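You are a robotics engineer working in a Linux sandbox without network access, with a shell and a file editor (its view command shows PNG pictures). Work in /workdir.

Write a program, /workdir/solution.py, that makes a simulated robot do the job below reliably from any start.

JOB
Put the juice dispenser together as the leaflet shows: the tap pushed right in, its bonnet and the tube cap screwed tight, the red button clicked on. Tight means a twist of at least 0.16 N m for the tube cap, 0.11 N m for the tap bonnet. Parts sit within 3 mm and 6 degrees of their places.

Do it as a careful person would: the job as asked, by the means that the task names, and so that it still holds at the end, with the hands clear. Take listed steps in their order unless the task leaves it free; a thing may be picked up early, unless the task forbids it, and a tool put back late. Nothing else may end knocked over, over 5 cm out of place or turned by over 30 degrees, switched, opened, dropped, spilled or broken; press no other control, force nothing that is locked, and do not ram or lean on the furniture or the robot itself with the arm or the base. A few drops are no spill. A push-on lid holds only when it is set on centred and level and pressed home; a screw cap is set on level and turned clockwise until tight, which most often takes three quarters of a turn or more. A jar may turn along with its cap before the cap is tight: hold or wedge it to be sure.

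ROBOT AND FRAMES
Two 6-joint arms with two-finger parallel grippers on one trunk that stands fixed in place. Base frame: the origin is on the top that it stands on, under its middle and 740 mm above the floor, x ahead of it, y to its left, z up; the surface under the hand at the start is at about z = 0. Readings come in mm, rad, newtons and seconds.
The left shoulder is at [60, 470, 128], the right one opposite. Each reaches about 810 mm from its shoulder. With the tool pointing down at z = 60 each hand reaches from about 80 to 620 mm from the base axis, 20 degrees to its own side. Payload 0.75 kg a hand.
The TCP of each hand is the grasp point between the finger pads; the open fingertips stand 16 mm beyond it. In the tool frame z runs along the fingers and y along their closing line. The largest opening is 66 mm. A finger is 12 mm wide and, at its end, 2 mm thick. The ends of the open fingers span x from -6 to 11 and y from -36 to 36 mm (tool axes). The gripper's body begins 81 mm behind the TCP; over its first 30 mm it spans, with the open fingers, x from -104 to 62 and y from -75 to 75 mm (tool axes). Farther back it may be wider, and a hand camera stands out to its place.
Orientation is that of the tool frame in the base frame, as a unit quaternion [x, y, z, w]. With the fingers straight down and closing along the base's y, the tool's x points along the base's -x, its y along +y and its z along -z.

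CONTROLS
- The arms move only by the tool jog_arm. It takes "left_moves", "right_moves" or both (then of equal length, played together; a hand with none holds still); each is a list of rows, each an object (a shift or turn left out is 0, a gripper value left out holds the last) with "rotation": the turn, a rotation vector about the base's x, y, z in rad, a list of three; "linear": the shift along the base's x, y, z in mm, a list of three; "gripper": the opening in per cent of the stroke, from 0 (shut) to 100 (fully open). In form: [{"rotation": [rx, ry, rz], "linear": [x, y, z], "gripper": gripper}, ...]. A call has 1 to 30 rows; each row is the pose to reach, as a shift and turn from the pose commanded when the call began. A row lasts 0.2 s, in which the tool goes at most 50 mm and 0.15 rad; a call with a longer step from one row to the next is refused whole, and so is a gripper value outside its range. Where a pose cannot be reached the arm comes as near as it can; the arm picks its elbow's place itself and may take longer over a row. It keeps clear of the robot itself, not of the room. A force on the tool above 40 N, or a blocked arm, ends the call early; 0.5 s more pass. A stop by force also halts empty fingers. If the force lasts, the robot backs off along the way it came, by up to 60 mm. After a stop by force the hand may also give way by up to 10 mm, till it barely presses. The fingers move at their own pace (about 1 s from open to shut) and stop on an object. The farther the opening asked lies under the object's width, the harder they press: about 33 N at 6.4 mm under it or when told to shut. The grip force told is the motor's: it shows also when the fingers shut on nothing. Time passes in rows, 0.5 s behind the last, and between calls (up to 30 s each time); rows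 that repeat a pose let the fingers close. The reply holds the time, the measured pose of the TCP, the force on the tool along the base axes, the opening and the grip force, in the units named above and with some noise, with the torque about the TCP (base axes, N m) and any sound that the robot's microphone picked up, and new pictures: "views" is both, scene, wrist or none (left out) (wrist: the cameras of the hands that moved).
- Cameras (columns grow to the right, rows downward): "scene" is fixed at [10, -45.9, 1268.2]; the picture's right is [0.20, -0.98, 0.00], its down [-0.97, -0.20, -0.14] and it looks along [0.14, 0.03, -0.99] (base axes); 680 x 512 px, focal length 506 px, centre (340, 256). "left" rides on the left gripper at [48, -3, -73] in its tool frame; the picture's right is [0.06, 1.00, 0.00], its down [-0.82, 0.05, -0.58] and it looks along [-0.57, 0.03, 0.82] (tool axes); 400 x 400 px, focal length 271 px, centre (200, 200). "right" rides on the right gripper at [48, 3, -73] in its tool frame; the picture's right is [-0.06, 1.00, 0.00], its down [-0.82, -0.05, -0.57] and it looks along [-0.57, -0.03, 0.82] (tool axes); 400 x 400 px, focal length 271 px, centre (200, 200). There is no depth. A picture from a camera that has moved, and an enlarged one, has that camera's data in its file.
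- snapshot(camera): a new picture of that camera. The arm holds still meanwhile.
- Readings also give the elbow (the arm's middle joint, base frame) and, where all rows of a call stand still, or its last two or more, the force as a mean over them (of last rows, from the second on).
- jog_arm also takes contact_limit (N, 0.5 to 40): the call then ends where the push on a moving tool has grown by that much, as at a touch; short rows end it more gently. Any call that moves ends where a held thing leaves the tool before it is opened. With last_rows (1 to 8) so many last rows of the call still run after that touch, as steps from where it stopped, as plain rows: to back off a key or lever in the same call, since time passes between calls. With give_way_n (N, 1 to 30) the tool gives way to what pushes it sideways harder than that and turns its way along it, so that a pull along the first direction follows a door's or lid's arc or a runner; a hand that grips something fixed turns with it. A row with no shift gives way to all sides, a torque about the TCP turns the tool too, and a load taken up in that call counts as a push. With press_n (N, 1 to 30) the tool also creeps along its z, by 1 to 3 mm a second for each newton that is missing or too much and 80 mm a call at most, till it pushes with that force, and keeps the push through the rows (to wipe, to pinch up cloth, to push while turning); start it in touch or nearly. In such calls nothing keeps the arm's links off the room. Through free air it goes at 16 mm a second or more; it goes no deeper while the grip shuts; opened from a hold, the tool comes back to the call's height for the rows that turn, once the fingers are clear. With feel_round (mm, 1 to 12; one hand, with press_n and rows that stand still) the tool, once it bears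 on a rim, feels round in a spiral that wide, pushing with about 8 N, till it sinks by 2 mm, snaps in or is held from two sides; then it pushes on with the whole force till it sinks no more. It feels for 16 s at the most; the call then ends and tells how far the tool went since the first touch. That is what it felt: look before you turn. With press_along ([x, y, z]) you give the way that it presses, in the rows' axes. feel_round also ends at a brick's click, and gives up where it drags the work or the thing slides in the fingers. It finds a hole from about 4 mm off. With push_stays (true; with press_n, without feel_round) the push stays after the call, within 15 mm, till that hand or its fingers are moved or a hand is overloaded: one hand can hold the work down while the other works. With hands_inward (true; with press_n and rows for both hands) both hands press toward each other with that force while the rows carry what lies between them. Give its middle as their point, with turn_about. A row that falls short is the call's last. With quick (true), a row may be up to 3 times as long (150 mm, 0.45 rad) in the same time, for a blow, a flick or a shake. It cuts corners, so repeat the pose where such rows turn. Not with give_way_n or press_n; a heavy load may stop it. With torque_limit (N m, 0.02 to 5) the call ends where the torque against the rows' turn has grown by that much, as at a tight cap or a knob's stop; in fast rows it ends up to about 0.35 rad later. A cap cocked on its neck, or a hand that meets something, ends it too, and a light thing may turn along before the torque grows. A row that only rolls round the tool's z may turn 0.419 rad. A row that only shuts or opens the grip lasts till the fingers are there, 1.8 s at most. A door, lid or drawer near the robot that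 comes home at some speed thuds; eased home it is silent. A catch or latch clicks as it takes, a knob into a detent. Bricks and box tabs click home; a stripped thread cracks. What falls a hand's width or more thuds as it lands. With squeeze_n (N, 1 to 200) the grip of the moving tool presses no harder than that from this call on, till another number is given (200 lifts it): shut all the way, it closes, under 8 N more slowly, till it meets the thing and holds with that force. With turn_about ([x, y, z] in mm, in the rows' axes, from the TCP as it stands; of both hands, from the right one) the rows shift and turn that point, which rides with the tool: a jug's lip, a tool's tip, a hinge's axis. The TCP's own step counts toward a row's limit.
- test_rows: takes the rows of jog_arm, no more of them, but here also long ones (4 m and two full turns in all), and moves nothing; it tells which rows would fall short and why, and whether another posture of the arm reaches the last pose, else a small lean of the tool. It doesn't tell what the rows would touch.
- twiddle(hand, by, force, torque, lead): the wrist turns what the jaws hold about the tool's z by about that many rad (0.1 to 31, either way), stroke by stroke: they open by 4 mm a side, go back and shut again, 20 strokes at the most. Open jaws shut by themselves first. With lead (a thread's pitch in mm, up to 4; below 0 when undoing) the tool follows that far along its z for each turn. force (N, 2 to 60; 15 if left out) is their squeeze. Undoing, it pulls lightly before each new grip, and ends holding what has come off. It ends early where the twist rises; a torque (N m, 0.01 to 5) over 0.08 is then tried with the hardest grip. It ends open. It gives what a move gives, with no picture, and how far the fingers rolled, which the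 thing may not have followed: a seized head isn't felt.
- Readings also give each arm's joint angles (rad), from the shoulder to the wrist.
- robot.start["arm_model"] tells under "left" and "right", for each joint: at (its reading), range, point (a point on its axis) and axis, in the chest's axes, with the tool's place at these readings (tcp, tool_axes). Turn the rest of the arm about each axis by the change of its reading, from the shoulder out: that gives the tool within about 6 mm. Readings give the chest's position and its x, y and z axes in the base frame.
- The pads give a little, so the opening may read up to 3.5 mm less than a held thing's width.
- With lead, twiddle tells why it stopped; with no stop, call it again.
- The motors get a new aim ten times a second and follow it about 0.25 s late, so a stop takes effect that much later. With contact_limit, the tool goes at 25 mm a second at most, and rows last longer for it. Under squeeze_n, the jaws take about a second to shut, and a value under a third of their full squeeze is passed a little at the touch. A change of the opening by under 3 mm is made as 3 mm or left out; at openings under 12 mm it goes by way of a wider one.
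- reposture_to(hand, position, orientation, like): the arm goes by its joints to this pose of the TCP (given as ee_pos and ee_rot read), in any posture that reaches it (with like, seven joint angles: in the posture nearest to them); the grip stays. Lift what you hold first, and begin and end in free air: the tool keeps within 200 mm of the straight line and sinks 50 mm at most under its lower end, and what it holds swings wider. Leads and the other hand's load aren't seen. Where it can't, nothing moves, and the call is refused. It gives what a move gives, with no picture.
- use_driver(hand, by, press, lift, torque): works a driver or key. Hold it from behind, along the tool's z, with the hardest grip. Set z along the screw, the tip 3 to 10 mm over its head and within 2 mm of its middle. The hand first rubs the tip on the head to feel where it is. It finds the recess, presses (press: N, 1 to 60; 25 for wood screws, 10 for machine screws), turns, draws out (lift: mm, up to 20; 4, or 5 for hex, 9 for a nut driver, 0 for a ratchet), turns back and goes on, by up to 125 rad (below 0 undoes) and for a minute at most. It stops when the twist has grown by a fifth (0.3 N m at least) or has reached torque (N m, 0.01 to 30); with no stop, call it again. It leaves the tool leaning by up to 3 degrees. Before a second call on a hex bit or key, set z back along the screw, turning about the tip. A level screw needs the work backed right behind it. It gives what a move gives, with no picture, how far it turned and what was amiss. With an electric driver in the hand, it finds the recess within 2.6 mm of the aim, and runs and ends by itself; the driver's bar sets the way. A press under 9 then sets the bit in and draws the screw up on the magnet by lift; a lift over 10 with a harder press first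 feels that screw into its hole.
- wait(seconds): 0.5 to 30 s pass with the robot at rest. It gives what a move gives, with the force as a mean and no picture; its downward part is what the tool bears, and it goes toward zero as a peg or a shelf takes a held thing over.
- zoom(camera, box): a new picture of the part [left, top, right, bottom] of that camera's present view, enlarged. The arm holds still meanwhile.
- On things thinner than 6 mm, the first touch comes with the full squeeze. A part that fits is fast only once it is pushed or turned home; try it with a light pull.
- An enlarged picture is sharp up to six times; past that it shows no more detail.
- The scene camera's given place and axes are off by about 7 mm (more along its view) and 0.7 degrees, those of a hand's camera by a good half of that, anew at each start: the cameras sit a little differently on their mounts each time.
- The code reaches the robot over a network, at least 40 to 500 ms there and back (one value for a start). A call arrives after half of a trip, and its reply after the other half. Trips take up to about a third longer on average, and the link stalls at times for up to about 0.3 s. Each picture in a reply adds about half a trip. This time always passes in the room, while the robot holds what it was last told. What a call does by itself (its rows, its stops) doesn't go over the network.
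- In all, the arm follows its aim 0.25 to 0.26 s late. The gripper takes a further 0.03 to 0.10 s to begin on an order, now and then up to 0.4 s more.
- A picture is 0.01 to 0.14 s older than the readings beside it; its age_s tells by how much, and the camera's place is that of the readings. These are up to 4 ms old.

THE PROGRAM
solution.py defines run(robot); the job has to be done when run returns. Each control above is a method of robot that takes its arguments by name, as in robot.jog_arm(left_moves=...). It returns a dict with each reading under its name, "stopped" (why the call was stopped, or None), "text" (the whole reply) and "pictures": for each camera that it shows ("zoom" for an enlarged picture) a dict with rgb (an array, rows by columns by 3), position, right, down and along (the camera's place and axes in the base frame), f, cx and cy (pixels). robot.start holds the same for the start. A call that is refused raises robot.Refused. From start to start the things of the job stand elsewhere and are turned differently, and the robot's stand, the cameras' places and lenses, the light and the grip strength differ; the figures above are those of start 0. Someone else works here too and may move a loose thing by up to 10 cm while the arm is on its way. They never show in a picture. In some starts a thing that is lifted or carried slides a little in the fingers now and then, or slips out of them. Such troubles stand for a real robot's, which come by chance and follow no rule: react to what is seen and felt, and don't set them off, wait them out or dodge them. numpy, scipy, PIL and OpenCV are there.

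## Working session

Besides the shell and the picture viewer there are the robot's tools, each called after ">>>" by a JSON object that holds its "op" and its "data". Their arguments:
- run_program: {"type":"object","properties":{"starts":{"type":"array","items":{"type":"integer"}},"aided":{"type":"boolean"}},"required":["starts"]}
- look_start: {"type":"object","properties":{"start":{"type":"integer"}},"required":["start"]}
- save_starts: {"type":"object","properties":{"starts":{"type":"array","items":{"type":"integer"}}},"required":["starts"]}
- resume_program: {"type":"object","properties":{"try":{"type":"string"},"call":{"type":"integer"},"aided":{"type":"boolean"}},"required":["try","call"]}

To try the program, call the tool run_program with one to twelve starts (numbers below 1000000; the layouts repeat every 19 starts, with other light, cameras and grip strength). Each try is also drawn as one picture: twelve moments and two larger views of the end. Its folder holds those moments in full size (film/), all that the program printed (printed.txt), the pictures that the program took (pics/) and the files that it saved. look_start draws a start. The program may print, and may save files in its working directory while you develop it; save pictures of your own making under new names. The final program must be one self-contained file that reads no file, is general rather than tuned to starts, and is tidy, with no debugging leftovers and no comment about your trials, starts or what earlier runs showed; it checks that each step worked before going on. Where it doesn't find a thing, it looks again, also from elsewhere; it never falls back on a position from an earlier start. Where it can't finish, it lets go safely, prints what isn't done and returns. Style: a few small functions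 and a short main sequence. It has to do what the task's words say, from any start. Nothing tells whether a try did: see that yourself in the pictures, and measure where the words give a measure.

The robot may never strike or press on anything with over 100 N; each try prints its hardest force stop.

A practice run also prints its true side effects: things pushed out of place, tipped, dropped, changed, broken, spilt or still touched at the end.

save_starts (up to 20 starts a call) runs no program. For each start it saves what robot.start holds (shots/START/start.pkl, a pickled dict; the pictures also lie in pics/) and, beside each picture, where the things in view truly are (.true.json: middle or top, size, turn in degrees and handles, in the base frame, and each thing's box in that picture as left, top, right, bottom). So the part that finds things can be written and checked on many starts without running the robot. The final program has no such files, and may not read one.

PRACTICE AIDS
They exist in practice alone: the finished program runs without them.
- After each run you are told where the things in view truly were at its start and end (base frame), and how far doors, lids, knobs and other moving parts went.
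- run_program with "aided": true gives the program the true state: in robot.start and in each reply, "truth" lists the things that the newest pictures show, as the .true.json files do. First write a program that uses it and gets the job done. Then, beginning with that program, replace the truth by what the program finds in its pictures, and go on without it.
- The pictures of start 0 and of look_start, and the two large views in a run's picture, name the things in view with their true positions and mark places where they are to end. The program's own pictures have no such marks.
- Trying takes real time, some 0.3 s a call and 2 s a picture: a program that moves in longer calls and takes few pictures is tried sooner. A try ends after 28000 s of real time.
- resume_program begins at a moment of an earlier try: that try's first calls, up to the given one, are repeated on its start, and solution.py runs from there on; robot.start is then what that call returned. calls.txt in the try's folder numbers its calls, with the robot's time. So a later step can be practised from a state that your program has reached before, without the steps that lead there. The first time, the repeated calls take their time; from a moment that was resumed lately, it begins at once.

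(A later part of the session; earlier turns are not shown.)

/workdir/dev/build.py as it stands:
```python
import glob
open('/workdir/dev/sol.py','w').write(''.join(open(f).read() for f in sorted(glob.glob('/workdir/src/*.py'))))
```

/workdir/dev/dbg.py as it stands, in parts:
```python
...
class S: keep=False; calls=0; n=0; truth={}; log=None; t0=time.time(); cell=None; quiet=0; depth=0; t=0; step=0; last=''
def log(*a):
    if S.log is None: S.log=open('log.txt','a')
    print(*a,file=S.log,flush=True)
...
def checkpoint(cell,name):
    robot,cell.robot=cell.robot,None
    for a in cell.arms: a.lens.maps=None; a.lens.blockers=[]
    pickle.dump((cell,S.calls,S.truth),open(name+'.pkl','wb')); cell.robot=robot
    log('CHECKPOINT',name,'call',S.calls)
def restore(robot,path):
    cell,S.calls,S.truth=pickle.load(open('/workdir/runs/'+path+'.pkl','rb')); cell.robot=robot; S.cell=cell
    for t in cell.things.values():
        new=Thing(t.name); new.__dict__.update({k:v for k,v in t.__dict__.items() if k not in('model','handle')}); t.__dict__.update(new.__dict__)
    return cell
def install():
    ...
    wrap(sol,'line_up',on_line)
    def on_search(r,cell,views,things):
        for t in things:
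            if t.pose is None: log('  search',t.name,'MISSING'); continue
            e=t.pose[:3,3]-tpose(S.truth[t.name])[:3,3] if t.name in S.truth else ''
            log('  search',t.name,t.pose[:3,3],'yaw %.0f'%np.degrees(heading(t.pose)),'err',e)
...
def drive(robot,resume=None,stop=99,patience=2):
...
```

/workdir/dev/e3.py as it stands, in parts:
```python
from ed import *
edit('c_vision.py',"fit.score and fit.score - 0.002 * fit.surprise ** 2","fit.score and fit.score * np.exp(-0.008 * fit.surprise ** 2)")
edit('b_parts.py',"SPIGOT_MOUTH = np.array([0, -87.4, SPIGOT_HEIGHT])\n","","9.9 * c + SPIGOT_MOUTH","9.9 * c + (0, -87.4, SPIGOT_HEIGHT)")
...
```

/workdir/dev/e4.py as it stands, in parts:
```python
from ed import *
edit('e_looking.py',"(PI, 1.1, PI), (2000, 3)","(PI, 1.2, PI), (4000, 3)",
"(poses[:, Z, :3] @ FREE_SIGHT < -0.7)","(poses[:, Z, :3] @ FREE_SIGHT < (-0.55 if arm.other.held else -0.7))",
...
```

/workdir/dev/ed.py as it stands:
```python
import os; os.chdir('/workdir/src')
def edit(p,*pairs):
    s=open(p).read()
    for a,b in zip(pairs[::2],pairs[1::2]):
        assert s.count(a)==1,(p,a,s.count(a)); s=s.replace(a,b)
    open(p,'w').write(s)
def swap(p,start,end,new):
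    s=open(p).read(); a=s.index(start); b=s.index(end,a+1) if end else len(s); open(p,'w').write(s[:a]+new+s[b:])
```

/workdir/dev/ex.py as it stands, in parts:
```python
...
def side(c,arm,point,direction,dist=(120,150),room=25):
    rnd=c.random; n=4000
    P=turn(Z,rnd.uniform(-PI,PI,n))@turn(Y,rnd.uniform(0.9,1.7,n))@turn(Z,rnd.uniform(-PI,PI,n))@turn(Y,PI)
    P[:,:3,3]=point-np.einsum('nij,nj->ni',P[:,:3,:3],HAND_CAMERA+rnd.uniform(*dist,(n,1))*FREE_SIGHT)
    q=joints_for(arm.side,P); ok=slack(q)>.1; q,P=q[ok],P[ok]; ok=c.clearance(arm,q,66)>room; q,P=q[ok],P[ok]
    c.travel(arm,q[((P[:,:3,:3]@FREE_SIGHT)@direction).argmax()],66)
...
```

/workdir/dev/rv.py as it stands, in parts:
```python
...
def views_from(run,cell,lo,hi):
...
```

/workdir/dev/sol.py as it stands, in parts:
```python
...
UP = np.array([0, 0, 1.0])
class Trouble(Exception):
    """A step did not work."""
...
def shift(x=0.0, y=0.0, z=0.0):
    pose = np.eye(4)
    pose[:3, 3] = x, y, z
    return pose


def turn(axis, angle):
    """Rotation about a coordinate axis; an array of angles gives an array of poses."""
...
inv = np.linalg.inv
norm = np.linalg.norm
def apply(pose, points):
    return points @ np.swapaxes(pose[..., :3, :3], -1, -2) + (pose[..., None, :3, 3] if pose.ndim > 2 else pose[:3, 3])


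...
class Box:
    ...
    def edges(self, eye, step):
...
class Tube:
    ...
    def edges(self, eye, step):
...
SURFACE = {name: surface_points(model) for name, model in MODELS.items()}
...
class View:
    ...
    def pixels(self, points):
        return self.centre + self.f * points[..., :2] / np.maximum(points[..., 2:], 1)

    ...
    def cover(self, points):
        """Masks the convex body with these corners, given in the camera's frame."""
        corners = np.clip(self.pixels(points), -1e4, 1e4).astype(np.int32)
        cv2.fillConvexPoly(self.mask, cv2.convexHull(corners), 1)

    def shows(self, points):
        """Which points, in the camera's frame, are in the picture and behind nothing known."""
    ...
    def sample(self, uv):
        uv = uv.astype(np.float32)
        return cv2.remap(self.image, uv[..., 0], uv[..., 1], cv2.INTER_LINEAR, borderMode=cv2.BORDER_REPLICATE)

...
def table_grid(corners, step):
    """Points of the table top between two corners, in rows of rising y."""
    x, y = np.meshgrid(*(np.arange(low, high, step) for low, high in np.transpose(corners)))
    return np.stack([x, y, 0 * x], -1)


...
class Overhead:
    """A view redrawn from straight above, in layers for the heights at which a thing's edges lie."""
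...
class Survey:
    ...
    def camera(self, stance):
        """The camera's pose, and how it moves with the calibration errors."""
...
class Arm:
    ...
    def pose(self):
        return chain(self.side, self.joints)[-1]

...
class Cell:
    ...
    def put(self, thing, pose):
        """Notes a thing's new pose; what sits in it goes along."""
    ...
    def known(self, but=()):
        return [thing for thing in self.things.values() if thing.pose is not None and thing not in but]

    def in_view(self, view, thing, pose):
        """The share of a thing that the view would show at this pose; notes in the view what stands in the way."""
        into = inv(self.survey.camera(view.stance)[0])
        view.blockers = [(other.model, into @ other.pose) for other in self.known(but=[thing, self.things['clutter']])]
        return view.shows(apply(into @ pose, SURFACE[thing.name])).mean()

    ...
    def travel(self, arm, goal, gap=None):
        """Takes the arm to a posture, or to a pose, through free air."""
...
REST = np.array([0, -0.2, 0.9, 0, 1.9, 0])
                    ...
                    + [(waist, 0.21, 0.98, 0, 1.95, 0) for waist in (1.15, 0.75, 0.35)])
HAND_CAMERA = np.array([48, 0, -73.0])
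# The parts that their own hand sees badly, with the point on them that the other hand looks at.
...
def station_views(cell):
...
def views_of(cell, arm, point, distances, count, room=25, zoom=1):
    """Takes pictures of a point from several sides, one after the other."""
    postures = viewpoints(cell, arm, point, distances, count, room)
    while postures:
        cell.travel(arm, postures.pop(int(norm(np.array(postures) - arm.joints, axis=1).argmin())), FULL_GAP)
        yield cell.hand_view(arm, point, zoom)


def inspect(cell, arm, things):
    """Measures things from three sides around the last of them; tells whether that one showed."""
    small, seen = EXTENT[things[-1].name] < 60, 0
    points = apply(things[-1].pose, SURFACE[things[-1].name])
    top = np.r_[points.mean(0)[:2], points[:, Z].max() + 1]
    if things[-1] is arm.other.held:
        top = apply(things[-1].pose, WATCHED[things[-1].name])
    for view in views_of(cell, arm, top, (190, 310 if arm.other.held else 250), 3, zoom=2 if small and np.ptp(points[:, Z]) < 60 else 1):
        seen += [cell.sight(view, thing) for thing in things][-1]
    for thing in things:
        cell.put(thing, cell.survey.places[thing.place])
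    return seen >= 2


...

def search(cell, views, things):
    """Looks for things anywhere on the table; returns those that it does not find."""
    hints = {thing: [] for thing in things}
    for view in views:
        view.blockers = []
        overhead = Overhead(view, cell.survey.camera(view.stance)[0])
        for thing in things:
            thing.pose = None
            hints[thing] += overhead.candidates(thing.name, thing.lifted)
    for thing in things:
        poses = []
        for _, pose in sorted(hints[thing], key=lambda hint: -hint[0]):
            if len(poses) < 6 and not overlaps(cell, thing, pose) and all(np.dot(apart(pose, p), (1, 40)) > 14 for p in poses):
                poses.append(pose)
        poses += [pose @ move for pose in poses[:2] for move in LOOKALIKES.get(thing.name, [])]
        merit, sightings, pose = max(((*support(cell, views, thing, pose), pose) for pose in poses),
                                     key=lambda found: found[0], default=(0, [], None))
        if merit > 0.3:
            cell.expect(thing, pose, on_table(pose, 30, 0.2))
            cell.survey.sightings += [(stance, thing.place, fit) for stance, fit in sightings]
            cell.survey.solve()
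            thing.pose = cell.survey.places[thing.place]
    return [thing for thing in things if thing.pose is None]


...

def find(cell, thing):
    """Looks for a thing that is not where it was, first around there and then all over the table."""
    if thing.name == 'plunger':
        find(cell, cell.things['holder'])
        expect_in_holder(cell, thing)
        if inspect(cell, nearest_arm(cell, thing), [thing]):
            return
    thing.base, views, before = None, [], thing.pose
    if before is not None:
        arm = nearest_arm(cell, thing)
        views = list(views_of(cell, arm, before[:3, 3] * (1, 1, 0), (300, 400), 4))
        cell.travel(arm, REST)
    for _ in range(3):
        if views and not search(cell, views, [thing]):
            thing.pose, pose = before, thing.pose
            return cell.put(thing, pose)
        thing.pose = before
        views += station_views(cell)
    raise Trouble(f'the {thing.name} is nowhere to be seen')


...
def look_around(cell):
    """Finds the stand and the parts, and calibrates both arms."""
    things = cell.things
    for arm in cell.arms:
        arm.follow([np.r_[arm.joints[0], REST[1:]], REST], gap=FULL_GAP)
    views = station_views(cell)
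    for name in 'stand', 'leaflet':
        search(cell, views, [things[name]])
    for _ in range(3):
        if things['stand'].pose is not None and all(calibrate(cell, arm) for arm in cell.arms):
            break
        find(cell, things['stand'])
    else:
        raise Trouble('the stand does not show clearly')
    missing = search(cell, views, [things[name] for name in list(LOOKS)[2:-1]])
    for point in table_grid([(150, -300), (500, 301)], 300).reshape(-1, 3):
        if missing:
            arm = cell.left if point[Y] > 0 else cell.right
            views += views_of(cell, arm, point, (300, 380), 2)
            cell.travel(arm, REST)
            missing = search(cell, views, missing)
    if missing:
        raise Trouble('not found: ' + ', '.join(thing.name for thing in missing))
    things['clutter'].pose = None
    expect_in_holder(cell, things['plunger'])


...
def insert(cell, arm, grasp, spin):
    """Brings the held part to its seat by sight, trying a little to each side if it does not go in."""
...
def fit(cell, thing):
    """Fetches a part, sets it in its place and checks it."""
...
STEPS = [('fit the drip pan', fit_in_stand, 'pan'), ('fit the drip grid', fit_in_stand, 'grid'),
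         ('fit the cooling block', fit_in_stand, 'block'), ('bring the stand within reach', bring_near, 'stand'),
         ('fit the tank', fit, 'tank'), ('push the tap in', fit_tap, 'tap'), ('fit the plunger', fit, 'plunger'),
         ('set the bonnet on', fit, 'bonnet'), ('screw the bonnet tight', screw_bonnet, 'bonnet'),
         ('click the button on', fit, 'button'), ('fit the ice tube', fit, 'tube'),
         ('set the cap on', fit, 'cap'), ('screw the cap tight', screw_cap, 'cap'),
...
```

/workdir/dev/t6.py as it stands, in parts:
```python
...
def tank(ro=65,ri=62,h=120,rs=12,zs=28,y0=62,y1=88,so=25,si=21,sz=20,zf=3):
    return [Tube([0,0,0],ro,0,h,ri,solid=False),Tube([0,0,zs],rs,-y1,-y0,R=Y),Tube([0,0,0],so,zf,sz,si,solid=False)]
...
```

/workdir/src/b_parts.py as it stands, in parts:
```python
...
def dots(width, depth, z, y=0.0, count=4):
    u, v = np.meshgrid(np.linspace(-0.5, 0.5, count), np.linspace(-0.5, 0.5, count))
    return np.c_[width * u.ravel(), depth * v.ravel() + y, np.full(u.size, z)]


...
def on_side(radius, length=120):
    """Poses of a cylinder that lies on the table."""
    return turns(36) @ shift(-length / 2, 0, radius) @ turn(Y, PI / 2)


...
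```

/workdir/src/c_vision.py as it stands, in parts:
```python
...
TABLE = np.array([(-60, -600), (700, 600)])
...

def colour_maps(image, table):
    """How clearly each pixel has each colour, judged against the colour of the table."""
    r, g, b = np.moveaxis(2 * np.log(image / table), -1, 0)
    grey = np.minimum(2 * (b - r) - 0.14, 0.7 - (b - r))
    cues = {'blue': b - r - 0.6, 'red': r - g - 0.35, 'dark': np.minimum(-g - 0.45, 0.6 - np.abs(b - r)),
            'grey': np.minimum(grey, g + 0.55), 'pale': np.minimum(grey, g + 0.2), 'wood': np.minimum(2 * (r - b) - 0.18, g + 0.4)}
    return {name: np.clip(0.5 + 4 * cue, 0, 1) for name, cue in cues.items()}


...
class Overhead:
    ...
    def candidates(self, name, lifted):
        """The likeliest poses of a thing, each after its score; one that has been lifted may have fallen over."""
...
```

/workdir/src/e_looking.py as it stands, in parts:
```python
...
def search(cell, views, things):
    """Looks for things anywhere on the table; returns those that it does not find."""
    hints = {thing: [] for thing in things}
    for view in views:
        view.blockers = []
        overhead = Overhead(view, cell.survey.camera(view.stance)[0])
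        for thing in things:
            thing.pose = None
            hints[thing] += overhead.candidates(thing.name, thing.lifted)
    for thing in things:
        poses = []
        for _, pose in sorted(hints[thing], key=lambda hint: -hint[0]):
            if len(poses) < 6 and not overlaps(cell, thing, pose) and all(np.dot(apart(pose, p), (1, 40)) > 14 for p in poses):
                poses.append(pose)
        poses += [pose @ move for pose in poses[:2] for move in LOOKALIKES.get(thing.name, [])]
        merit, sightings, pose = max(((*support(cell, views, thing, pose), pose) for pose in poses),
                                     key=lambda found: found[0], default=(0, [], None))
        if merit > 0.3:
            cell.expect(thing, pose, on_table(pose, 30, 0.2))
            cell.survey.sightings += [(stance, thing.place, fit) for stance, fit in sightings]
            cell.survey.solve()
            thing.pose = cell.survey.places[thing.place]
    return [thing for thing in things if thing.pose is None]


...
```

View /workdir/pics/a.png

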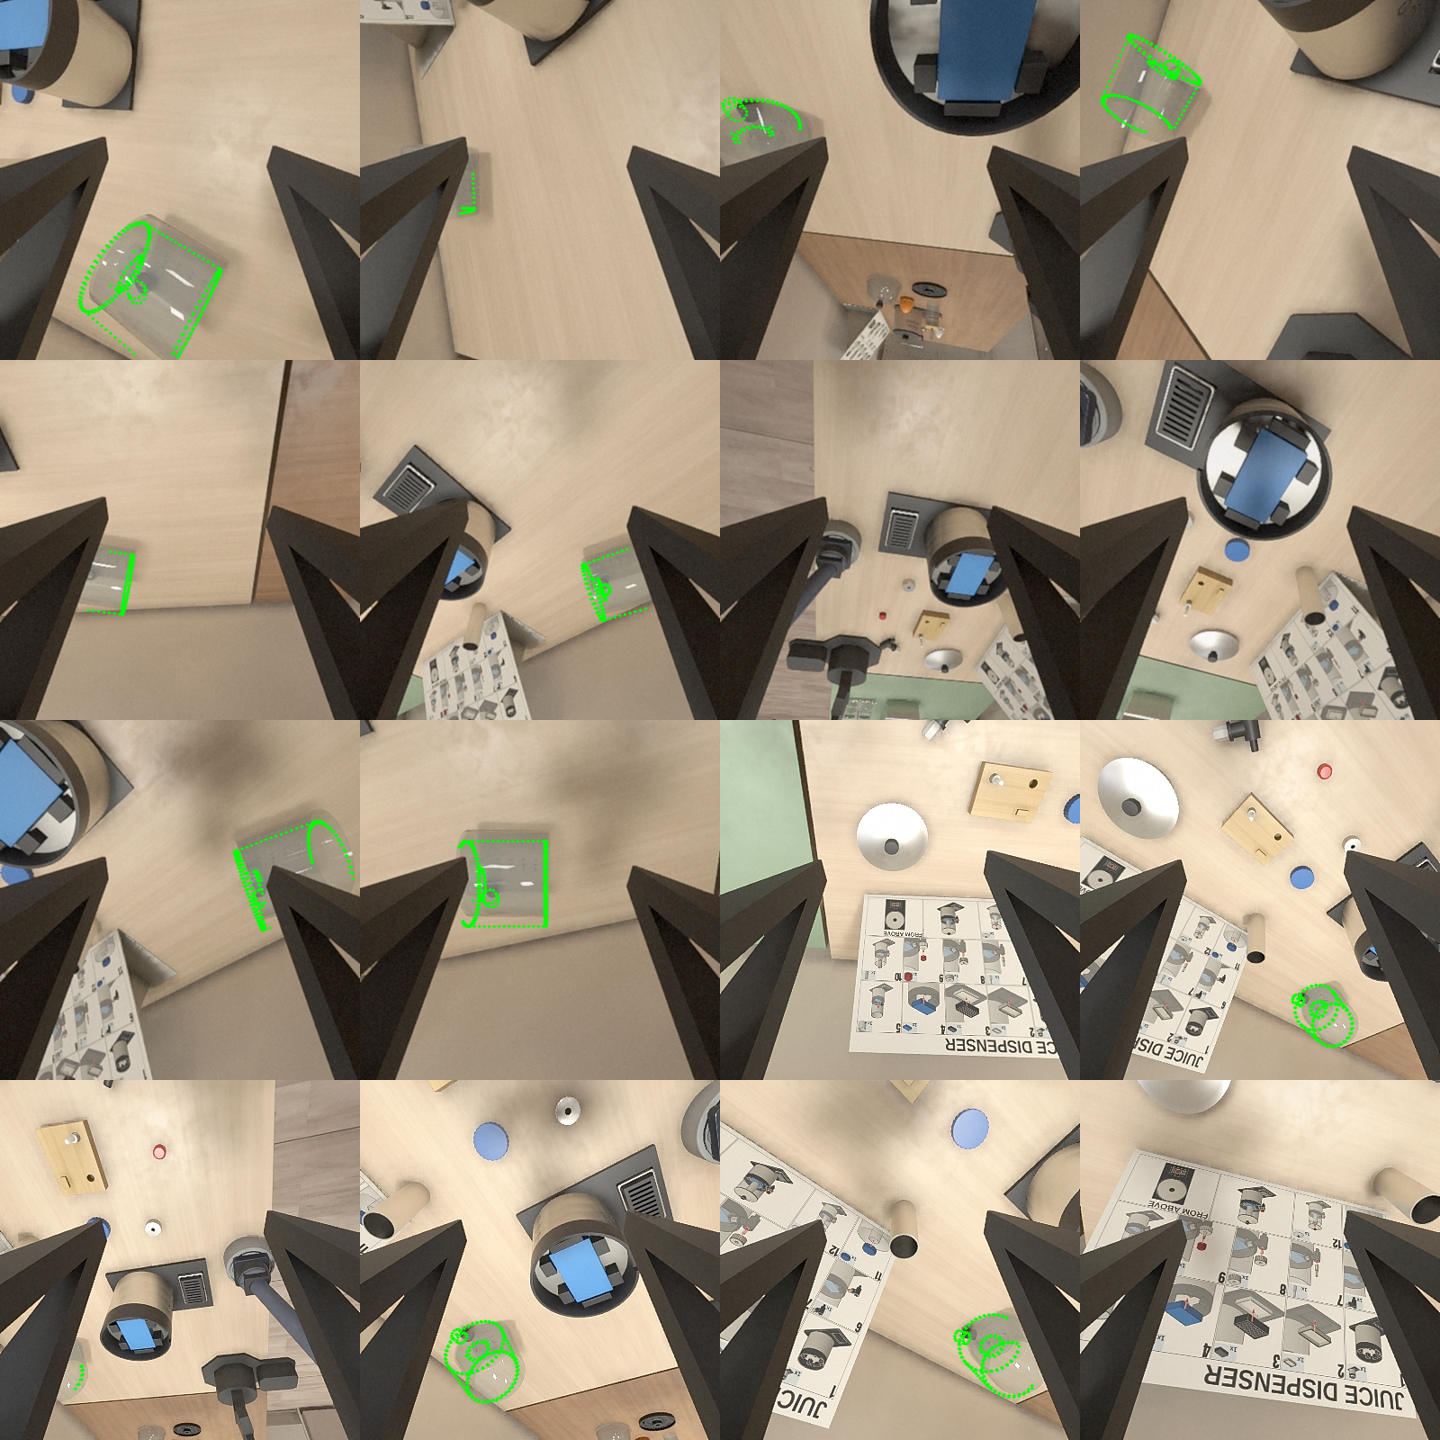

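```bash
cd /workdir/dev; cat > t34.py <<'E'
from rv import *
run='098_start201'; cell=restore(None,run+'/lost_ck4'); views=views_from(run,cell,477,514); t=cell.things['tank']
P=shift(550,240)@turn(Z,np.radians(74))@on_side(65)[0]@turn(Z,.68)
for v in views:
    into=inv(cell.survey.camera(v.stance)[0]); Overhead(v,inv(into))
    if cell.in_view(v,t,P)>.5:
        pts=apply(into@P,np.r_[dots(50,50,60,count=3),dots(12,10,26,-77,2)]); ok=v.shows(pts)
        r,g,b=(2*np.log(v.sample(v.pixels(pts)[None])[0]/v.table)).T
        print('b-r',(b-r)[:9][ok[:9]].round(2).tolist(),'g',g[:9][ok[:9]].mean().round(2),'spigot g',g[9:].round(2).tolist())
    for n in 'stand','leaflet':
        o=cell.things[n]
        for s in o.model:
            if s.solid: v.cover(apply(into@o.pose@s.place,s.edges(np.array([1e3,0,0]),30)[0]))
sp=sol.support
def sup(c,v,th,pose):
    r=sp(c,v,th,pose); print(pose[:3,3],pose[:3,2],pose[:3,1],'%.2f'%r[0],len(r[1])); return r
sol.support=sup; t0=time.time(); search(cell,views,[t]); print(time.time()-t0,t.pose,P)
E
OMP_NUM_THREADS=1 python3 t34.py
```

```text
b-r [0.14000000059604645, 0.1899999976158142, 0.20000000298023224, 0.15000000596046448, 0.27000001072883606, 0.25999999046325684, 0.15000000596046448, 0.28999999165534973, 0.23999999463558197] g -0.2 spigot g [-0.10000000149011612, -0.47999998927116394, -0.10000000149011612, -0.3499999940395355]
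b-r [0.18000000715255737, 0.12999999523162842, 0.15000000596046448, 0.30000001192092896, 0.12999999523162842, 0.12999999523162842, 0.18000000715255737, 0.12999999523162842, 0.11999999731779099] g -0.3 spigot g [-0.33000001311302185, -0.2199999988079071, -0.2800000011920929, -0.2199999988079071]
b-r [0.11999999731779099, 0.12999999523162842, 0.15000000596046448, 0.12999999523162842, 0.12999999523162842, 0.15000000596046448, 0.12999999523162842, 0.14000000059604645, 0.15000000596046448] g -0.24 spigot g [-0.17000000178813934, -0.30000001192092896, -0.17000000178813934, -0.28999999165534973]
b-r [0.15000000596046448] g -0.21 spigot g [-0.11999999731779099, -0.38999998569488525, -0.11999999731779099, -0.36000001430511475]
b-r [0.14000000059604645, 0.2199999988079071, 0.20999999344348907, 0.1599999964237213, 0.2199999988079071, 0.3100000023841858, 0.2199999988079071, 0.23999999463558197, 0.20000000298023224] g -0.09 spigot g [-0.07000000029802322, -0.3799999952316284, -0.10999999940395355, -0.4399999976158142]
b-r [0.05999999865889549, 0.11999999731779099, 0.11999999731779099, 0.019999999552965164, 0.09000000357627869, 0.05000000074505806, 0.05000000074505806, 0.019999999552965164, 0.009999999776482582] g -0.27 spigot g [-0.10000000149011612, -1.4800000190734863, -0.17000000178813934, -1.3600000143051147]
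b-r [0.019999999552965164, 0.12999999523162842, 0.05999999865889549, 0.009999999776482582, 0.05000000074505806, 0.14000000059604645, 0.03999999910593033, -0.009999999776482582, -0.029999999329447746] g -0.26 spigot g [-0.029999999329447746, -1.3700000047683716, -0.11999999731779099, -0.7699999809265137]
b-r [0.05000000074505806, 0.09000000357627869, 0.10000000149011612, 0.0, 0.05999999865889549, 0.07000000029802322, 0.05999999865889549, 0.009999999776482582, 0.009999999776482582] g -0.23 spigot g [-0.05000000074505806, -1.4299999475479126, -0.03999999910593033, -1.340000033378601]
[ 122.9 -270.4   65. ] [1.  0.2 0. ] [ 0.1 -0.8 -0.6] 0.29 1
[ 122.9 -252.4   65. ] [1.  0.2 0. ] [-0.2  0.9  0.3] 0.31 1
[ 134. -278.   65.] [1. 0. 0.] [ 0.  -0.8 -0.6] 0.27 1
[ 306. -438.   65.] [1. 0. 0.] [ 0.   0.2 -1. ] 0.19 1
[ 116.9 -267.6   65. ] [ 1.  -0.2  0. ] [-0.1 -0.8 -0.6] 0.26 1
[519.5 195.6  65. ] [0.3 0.9 0. ] [-0.7  0.3  0.6] 0.94 6
32.81963801383972 [[ -0.6  -0.7   0.3 522.5]
 [  0.2   0.2   1.  192. ]
 [ -0.8   0.6  -0.   64.8]
 [  0.    0.    0.    1. ]] [[ -0.6  -0.7   0.3 533.5]
 [  0.2   0.2   1.  182.3]
 [ -0.8   0.6   0.   65. ]
 [  0.    0.    0.    1. ]]
```

```bash
cd /workdir/dev; cat > e8.py <<'E'
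from ed import *
edit('e_looking.py',
"def search(cell, views, things):","def search(cell, views, things, least=0.3):",
"        if merit > 0.3:\n            cell.expect","        if merit > least:\n            cell.expect",
"HAND_CAMERA = ","SPOTS = table_grid([(150, -300), (500, 301)], 300).reshape(-1, 3)\nHAND_CAMERA = ",
'''def inspect(cell''','''def views_around(cell, points, count):
    """Pictures of each of these points, taken by the arm on its side."""
    views = []
    for point in points:
        arm = cell.left if point[Y] > 0 else cell.right
        views += views_of(cell, arm, point, (300, 400), count)
        cell.travel(arm, REST)
    return views


def inspect(cell''',
'''    for point in table_grid([(150, -300), (500, 301)], 300).reshape(-1, 3):
        if missing:
            arm = cell.left if point[Y] > 0 else cell.right
            views += views_of(cell, arm, point, (300, 380), 2)
            cell.travel(arm, REST)
''','''    for point in SPOTS:
        if missing:
            views += views_around(cell, [point], 2)
''',
'''def find(cell''','''def mask_backdrop(cell, view):
    """Masks the stand and the leaflet, whose many edges could pass for those of the clear tank."""
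    into = inv(cell.survey.camera(view.stance)[0])
    for thing in cell.known():
        for shape in thing.model:
            if thing.name in ('stand', 'leaflet') and shape.solid:
                view.cover(apply(into @ thing.pose @ shape.place, shape.edges(UP, 30)[0]))


def find(cell''')
swap('e_looking.py',"    thing.base, views, before = None, [], thing.pose","    raise Trouble(f'the {thing.name} is nowhere",
'''    thing.base, views, before, middle = None, [], thing.pose, SURFACE[thing.name].mean(0) * UP
    nearby = [] if before is None else [before[:3, 3] * (1, 1, 0) + middle]
    for points, count, least in (nearby, 4, 0.6), (None, 0, 0.5), (SPOTS + middle, 2, 0.3):
        views += views_around(cell, points, count) if count else station_views(cell)
        for view in views if thing.name == 'tank' else []:
            mask_backdrop(cell, view)
        if views and not search(cell, views, [thing], least):
            thing.pose, pose = before, thing.pose
            return cell.put(thing, pose)
        thing.pose = before
''')
E
PYTHONPATH=. python3 e8.py; python3 build.py; grep -n "class Overhead" -A14 sol.py
```

```text
574:class Overhead:
575-    """A view redrawn from straight above, in layers for the heights at which a thing's edges lie."""
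576-    CELL, STOREY, BORDER = 2.0, 8.0, 130
577-
578-    def __init__(self, view, camera):
579-        self.view, self.camera, self.layers = view, camera, {}
580-        spots = table_grid(TABLE, 20).reshape(-1, 3)
581-        spots = spots[view.shows(apply(inv(camera), spots)) & (norm(spots - camera[:3, 3], axis=1) < 1.8 * camera[Z, 3])]
582-        view.table = np.median(view.sample(view.pixels(apply(inv(camera), spots))[None])[0], axis=0)
583-        self.middle = spots.mean(0)
584-        self.ground = table_grid([spots.min(0)[:2] - 20, spots.max(0)[:2] + 20], self.CELL)
585-
586-    def layer(self, storey):
587-        if storey not in self.layers:
588-            uv = self.view.pixels(apply(inv(self.camera), self.ground + (0, 0, storey * self.STOREY))).astype(np.float32)
```

```bash
cd /workdir/dev; cat > e9.py <<'E'
from ed import *
edit('e_looking.py',
'''        for shape in thing.model:
            if thing.name in ('stand', 'leaflet') and shape.solid:
                view.cover(apply(into @ thing.pose @ shape.place, shape.edges(UP, 30)[0]))
''','''        if thing.name in ('stand', 'leaflet'):
            view.cover(np.vstack([apply(into @ thing.pose @ s.place, s.edges(UP, 30)[0]) for s in thing.model if s.solid]))
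''',
'''    hints = {thing: [] for thing in things}
    for view in views:
        view.blockers = []
        overhead = Overhead(view, cell.survey.camera(view.stance)[0])
        for thing in things:
            thing.pose = None
            hints[thing] += overhead.candidates(thing.name, thing.lifted)
    for thing in things:
        poses = []
''','''    hints = {thing: [] for thing in things}
    views = [view for view in views if len(table_in(view, cell.survey.camera(view.stance)[0])) > 10]
    for view in views:
        overhead = Overhead(view, cell.survey.camera(view.stance)[0])
        for thing in things:
            hints[thing] += overhead.candidates(thing.name, thing.lifted)
    for thing in things:
        thing.pose, poses = None, []
''')
edit('c_vision.py',
'''        spots = table_grid(TABLE, 20).reshape(-1, 3)
        spots = spots[view.shows(apply(inv(camera), spots)) & (norm(spots - camera[:3, 3], axis=1) < 1.8 * camera[Z, 3])]
''','''        spots = table_in(view, camera)
''',
'''def colour_maps(''','''def table_in(view, camera):
    """The points of the table top that the view shows from steeply enough."""
    view.blockers, spots = [], table_grid(TABLE, 20).reshape(-1, 3)
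    return spots[view.shows(apply(inv(camera), spots)) & (norm(spots - camera[:3, 3], axis=1) < 1.8 * camera[Z, 3])]


def colour_maps(''')
E
PYTHONPATH=. python3 e9.py; python3 build.py; cat > ../solution.py <<'E'
import sys; sys.path.insert(0,'/workdir/dev')
from dbg import *
def run(robot):
    sup=sol.support
    def support(cell,views,thing,pose):
        r=sup(cell,views,thing,pose)
        if thing.name=='tank': log('  support',pose[:3,3],pose[:3,2],'%.2f'%r[0],len(r[1]))
        return r
    sol.support=support; first=[1]
    def act(cell,t):
        if first: first.pop(); sol.find(cell,t); checkpoint(cell,'found_ck4')
        sol.fit(cell,t)
    sol.STEPS[4]=('tank',act,'tank')
    S.keep=True; drive(robot,'098_start201/lost_ck4',stop=5,patience=2)
E
sed -n 424,426p ../runs/098*/calls.txt
```

```text
424 943.1 s jog_arm
425 949.2 s jog_arm
426 959.0 s jog_arm
```

>>> {"op": "resume_program", "data": {"try": "098_start201", "call": 425, "aided": true}}

```text
start 201: the program ran to its end; ended at 1105 s after 64 calls; force stops 0; side effects: none; picture: runs/099_start201/film.png
truly, at the start (base frame, mm): dispenser stand middle [350.0, 10.0, 74.0], turned -95.0 degrees; drip pan middle [162.0, 106.0, 8.0], turned 78.0 degrees; drip grid middle [251.0, 210.0, 11.0], turned -19.0 degrees; cooling block middle [137.0, 323.0, 11.0], turned -126.0 degrees; juice tank middle [390.0, 260.0, 60.0], turned -11.0 degrees; tap body middle [190.0, -385.0, 12.0], turned -37.0 degrees; valve plunger middle [259.0, -297.0, 35.0], turned -93.0 degrees; ice tube middle [450.0, -119.0, 60.0], turned -110.0 degrees; tank lid middle [380.0, -451.0, 24.0], turned 178.0 degrees; tap bonnet middle [183.0, -110.0, 8.0], turned 132.0 degrees; tap button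 middle [136.0, -247.0, 8.0], turned -72.0 degrees; tube cap middle [296.0, -127.0, 8.0], turned -88.0 degrees; tap holder middle [282.0, -263.0, 14.0], turned -93.0 degrees; leaflet middle [601.0, -291.0, 133.0], turned -88.0 degrees
truly, at the end (base frame, mm): dispenser stand middle [206.0, 61.0, 74.0], turned -90.0 degrees; drip pan middle [129.0, 60.0, 14.0], turned -90.0 degrees; drip grid middle [129.0, 61.0, 21.0], turned 90.0 degrees; cooling block middle [250.0, 61.0, 123.0], turned 90.0 degrees; juice tank middle [238.0, 63.0, 195.0], turned -90.0 degrees; tap body middle [190.0, -385.0, 12.0], turned -37.0 degrees; valve plunger middle [259.0, -297.0, 35.0], turned -93.0 degrees; ice tube middle [450.0, -119.0, 60.0], turned -110.0 degrees; tank lid middle [380.0, -451.0, 24.0], turned 178.0 degrees; tap bonnet middle [183.0, -110.0, 8.0], turned 132.0 degrees; tap button middle [136.0, -247.0, 8.0], turned -72.0 degrees
```

```bash
cd /workdir/dev; ./lg 099 "STEP" "END" | head -120
```

```text
=== STEP 4 tank #425 t0
> find tank #425 t0
-> search #436 t983
 support [136. 282. 0.] [0. 0. 1.] 0.19 1
 support [28. 344. 65.] [0.9 0.5 0. ] 0.38 1
 support [117.4 338. 65. ] [0.6 -0.8 0. ] 0.17 1
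 support [99.4 370. 65. ] [0.6 -0.8 0. ] 0.18 1
 support [505.5 201.6 65. ] [0.3 0.9 0. ] 0.40 2
 support [521.5 193.6 65. ] [0.3 0.9 0. ] 0.67 3
HookError Traceback (most recent call last):
 File "/workdir/dev/dbg.py", line 31, in g
 try: after(r,*a,**k)
 ~~~~~^^^^^^^^^^
TypeError: install.<locals>.on_search() takes 4 positional arguments but 5 were given

CHECKPOINT found_ck4 call 436
> fit tank #436 t983
-> fetch tank #436 t983
--> pick left tank #436 t983
 fit 0 rest ok l tank score 0.38 n 150 sur 1.2 moved [-1.7 -2.6 3.3 0.3 0.1 -0. ] vs truth [9.9 48.5 66.6 84.2 39.2 -40.5]
 fit 1 rest ok l tank score 0.30 n 191 sur 0.9 moved [-0.4 -0.6 -0.7 -0.1 0.4 -0.1] vs truth [9.2 49.4 66.5 84.3 39.6 -40.2]
 fit 2 held ok l tank score 0.19 n 228 sur 2.9 moved [-0.3 -4.2 2.5 -1.8 0.6 1.2] vs truth [6. 49.9 61.2 83.4 40.8 -34.6]
 [0.04, 0.19, 0.21, 0.17, 0.19, 0.17]
-> insert left #448 t1010
 fit 3 rest ok r stand score 0.62 n 360 sur 1.5 moved [0.9 -0.5 -0.4 0. 0.2 0.1] vs truth [1.5 -4.5 -0.3 -0.2 0.3 0. ]
 fit 4 rest ok r tank score 0.51 n 450 sur 5.2 moved [9.7 -1.1 -3.9 -1. -6.5 -5.8] vs truth [7.3 -4.5 0.1 -0.7 -4.9 1.5]
 fit 5 rest ok r stand score 0.59 n 356 sur 1.0 moved [0.1 -0.4 -0.1 0.2 0. 0. ] vs truth [0.8 -4.4 0. -0. 0.1 -0. ]
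 fit 6 rest ok r tank score 0.42 n 561 sur 2.0 moved [0.9 -0. -0.3 -0.1 -0.4 -1. ] vs truth [7.5 -4.6 0.4 -0.8 -5.1 0.5]
 fit 7 rest ok r stand score 0.63 n 485 sur 1.6 moved [-0.6 0.4 0.6 0.2 0.4 -0.1] vs truth [0.2 -3.8 0.6 -0. 0.4 -0.1]
 fit 8 rest ok r tank score 0.48 n 523 sur 1.2 moved [0.3 1.1 0.7 0.1 -0. -0.1] vs truth [7.5 -3.6 0.9 -0.6 -4.9 0.6]
 line_up tank [8.1 2.5 33.5 -0.8 -5. -6.3] true [2.4 3.9 33. 0. 0. -7. ]
--> enter left #458 t1044
--< enter True
-> release left #474 t1061
-> is_seated left tank #480 t1076
 fit 9 rest ok l stand score 0.61 n 259 sur 1.7 moved [-1.6 -0.5 -0.7 -0.1 -0. -0. ] vs truth [-0.6 -4.5 -0.6 -0.3 0.1 -0.1]
 fit 10 rest ok l tank score 0.38 n 456 sur 1.5 moved [-1.6 -0.3 -1.9 -1.2 -0.2 0.6] vs truth [0.6 -3.4 -0.4 -0.3 0.1 0.9]
 fit 11 rest ok l stand score 0.62 n 473 sur 2.0 moved [0.6 -1.8 -0.1 -0.1 -0.3 -0.1] vs truth [1.1 -5.4 -0.1 -0.3 -0.2 -0.1]
 fit 12 rest ok l tank score 0.40 n 421 sur 1.4 moved [0.8 -1. 0.2 -0.3 -0.3 -0.2] vs truth [1.5 -4.1 -0.1 -0.5 -0.3 0.6]
 fit 13 rest ok l stand score 0.60 n 465 sur 1.1 moved [-0.7 -0.8 -0.1 -0.2 -0.1 0.1] vs truth [0.1 -4.7 -0.1 -0.3 0. -0. ]
 fit 14 rest ok l tank score 0.40 n 407 sur 1.2 moved [-0.6 -0.3 0. -0.3 0.1 -0.3] vs truth [0.6 -4. -0.1 -0.7 0. 0.4]
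 misfit [2.2 -0. 0.4 0.6]
 TRUTH tank [238.0, 63.0, 195.0] yaw -90.0 tilt 0 [135.0, 255.0] in seat [-2. -1. 0. 0. 0. 0.]
-< is_seated True
CHECKPOINT ck5 call 489
```

```bash
cd /workdir/dev; sed -i 's/def on_search(r,cell,views,things):/def on_search(r,cell,views,things,*a):/' dbg.py; cat > full.py <<'E'
import sys; sys.path.insert(0,'/workdir/dev')
from dbg import *
def run(robot):
    S.keep=True; drive(robot,patience=8)
E
cp full.py ../solution.py
```

```text
(no output)
```

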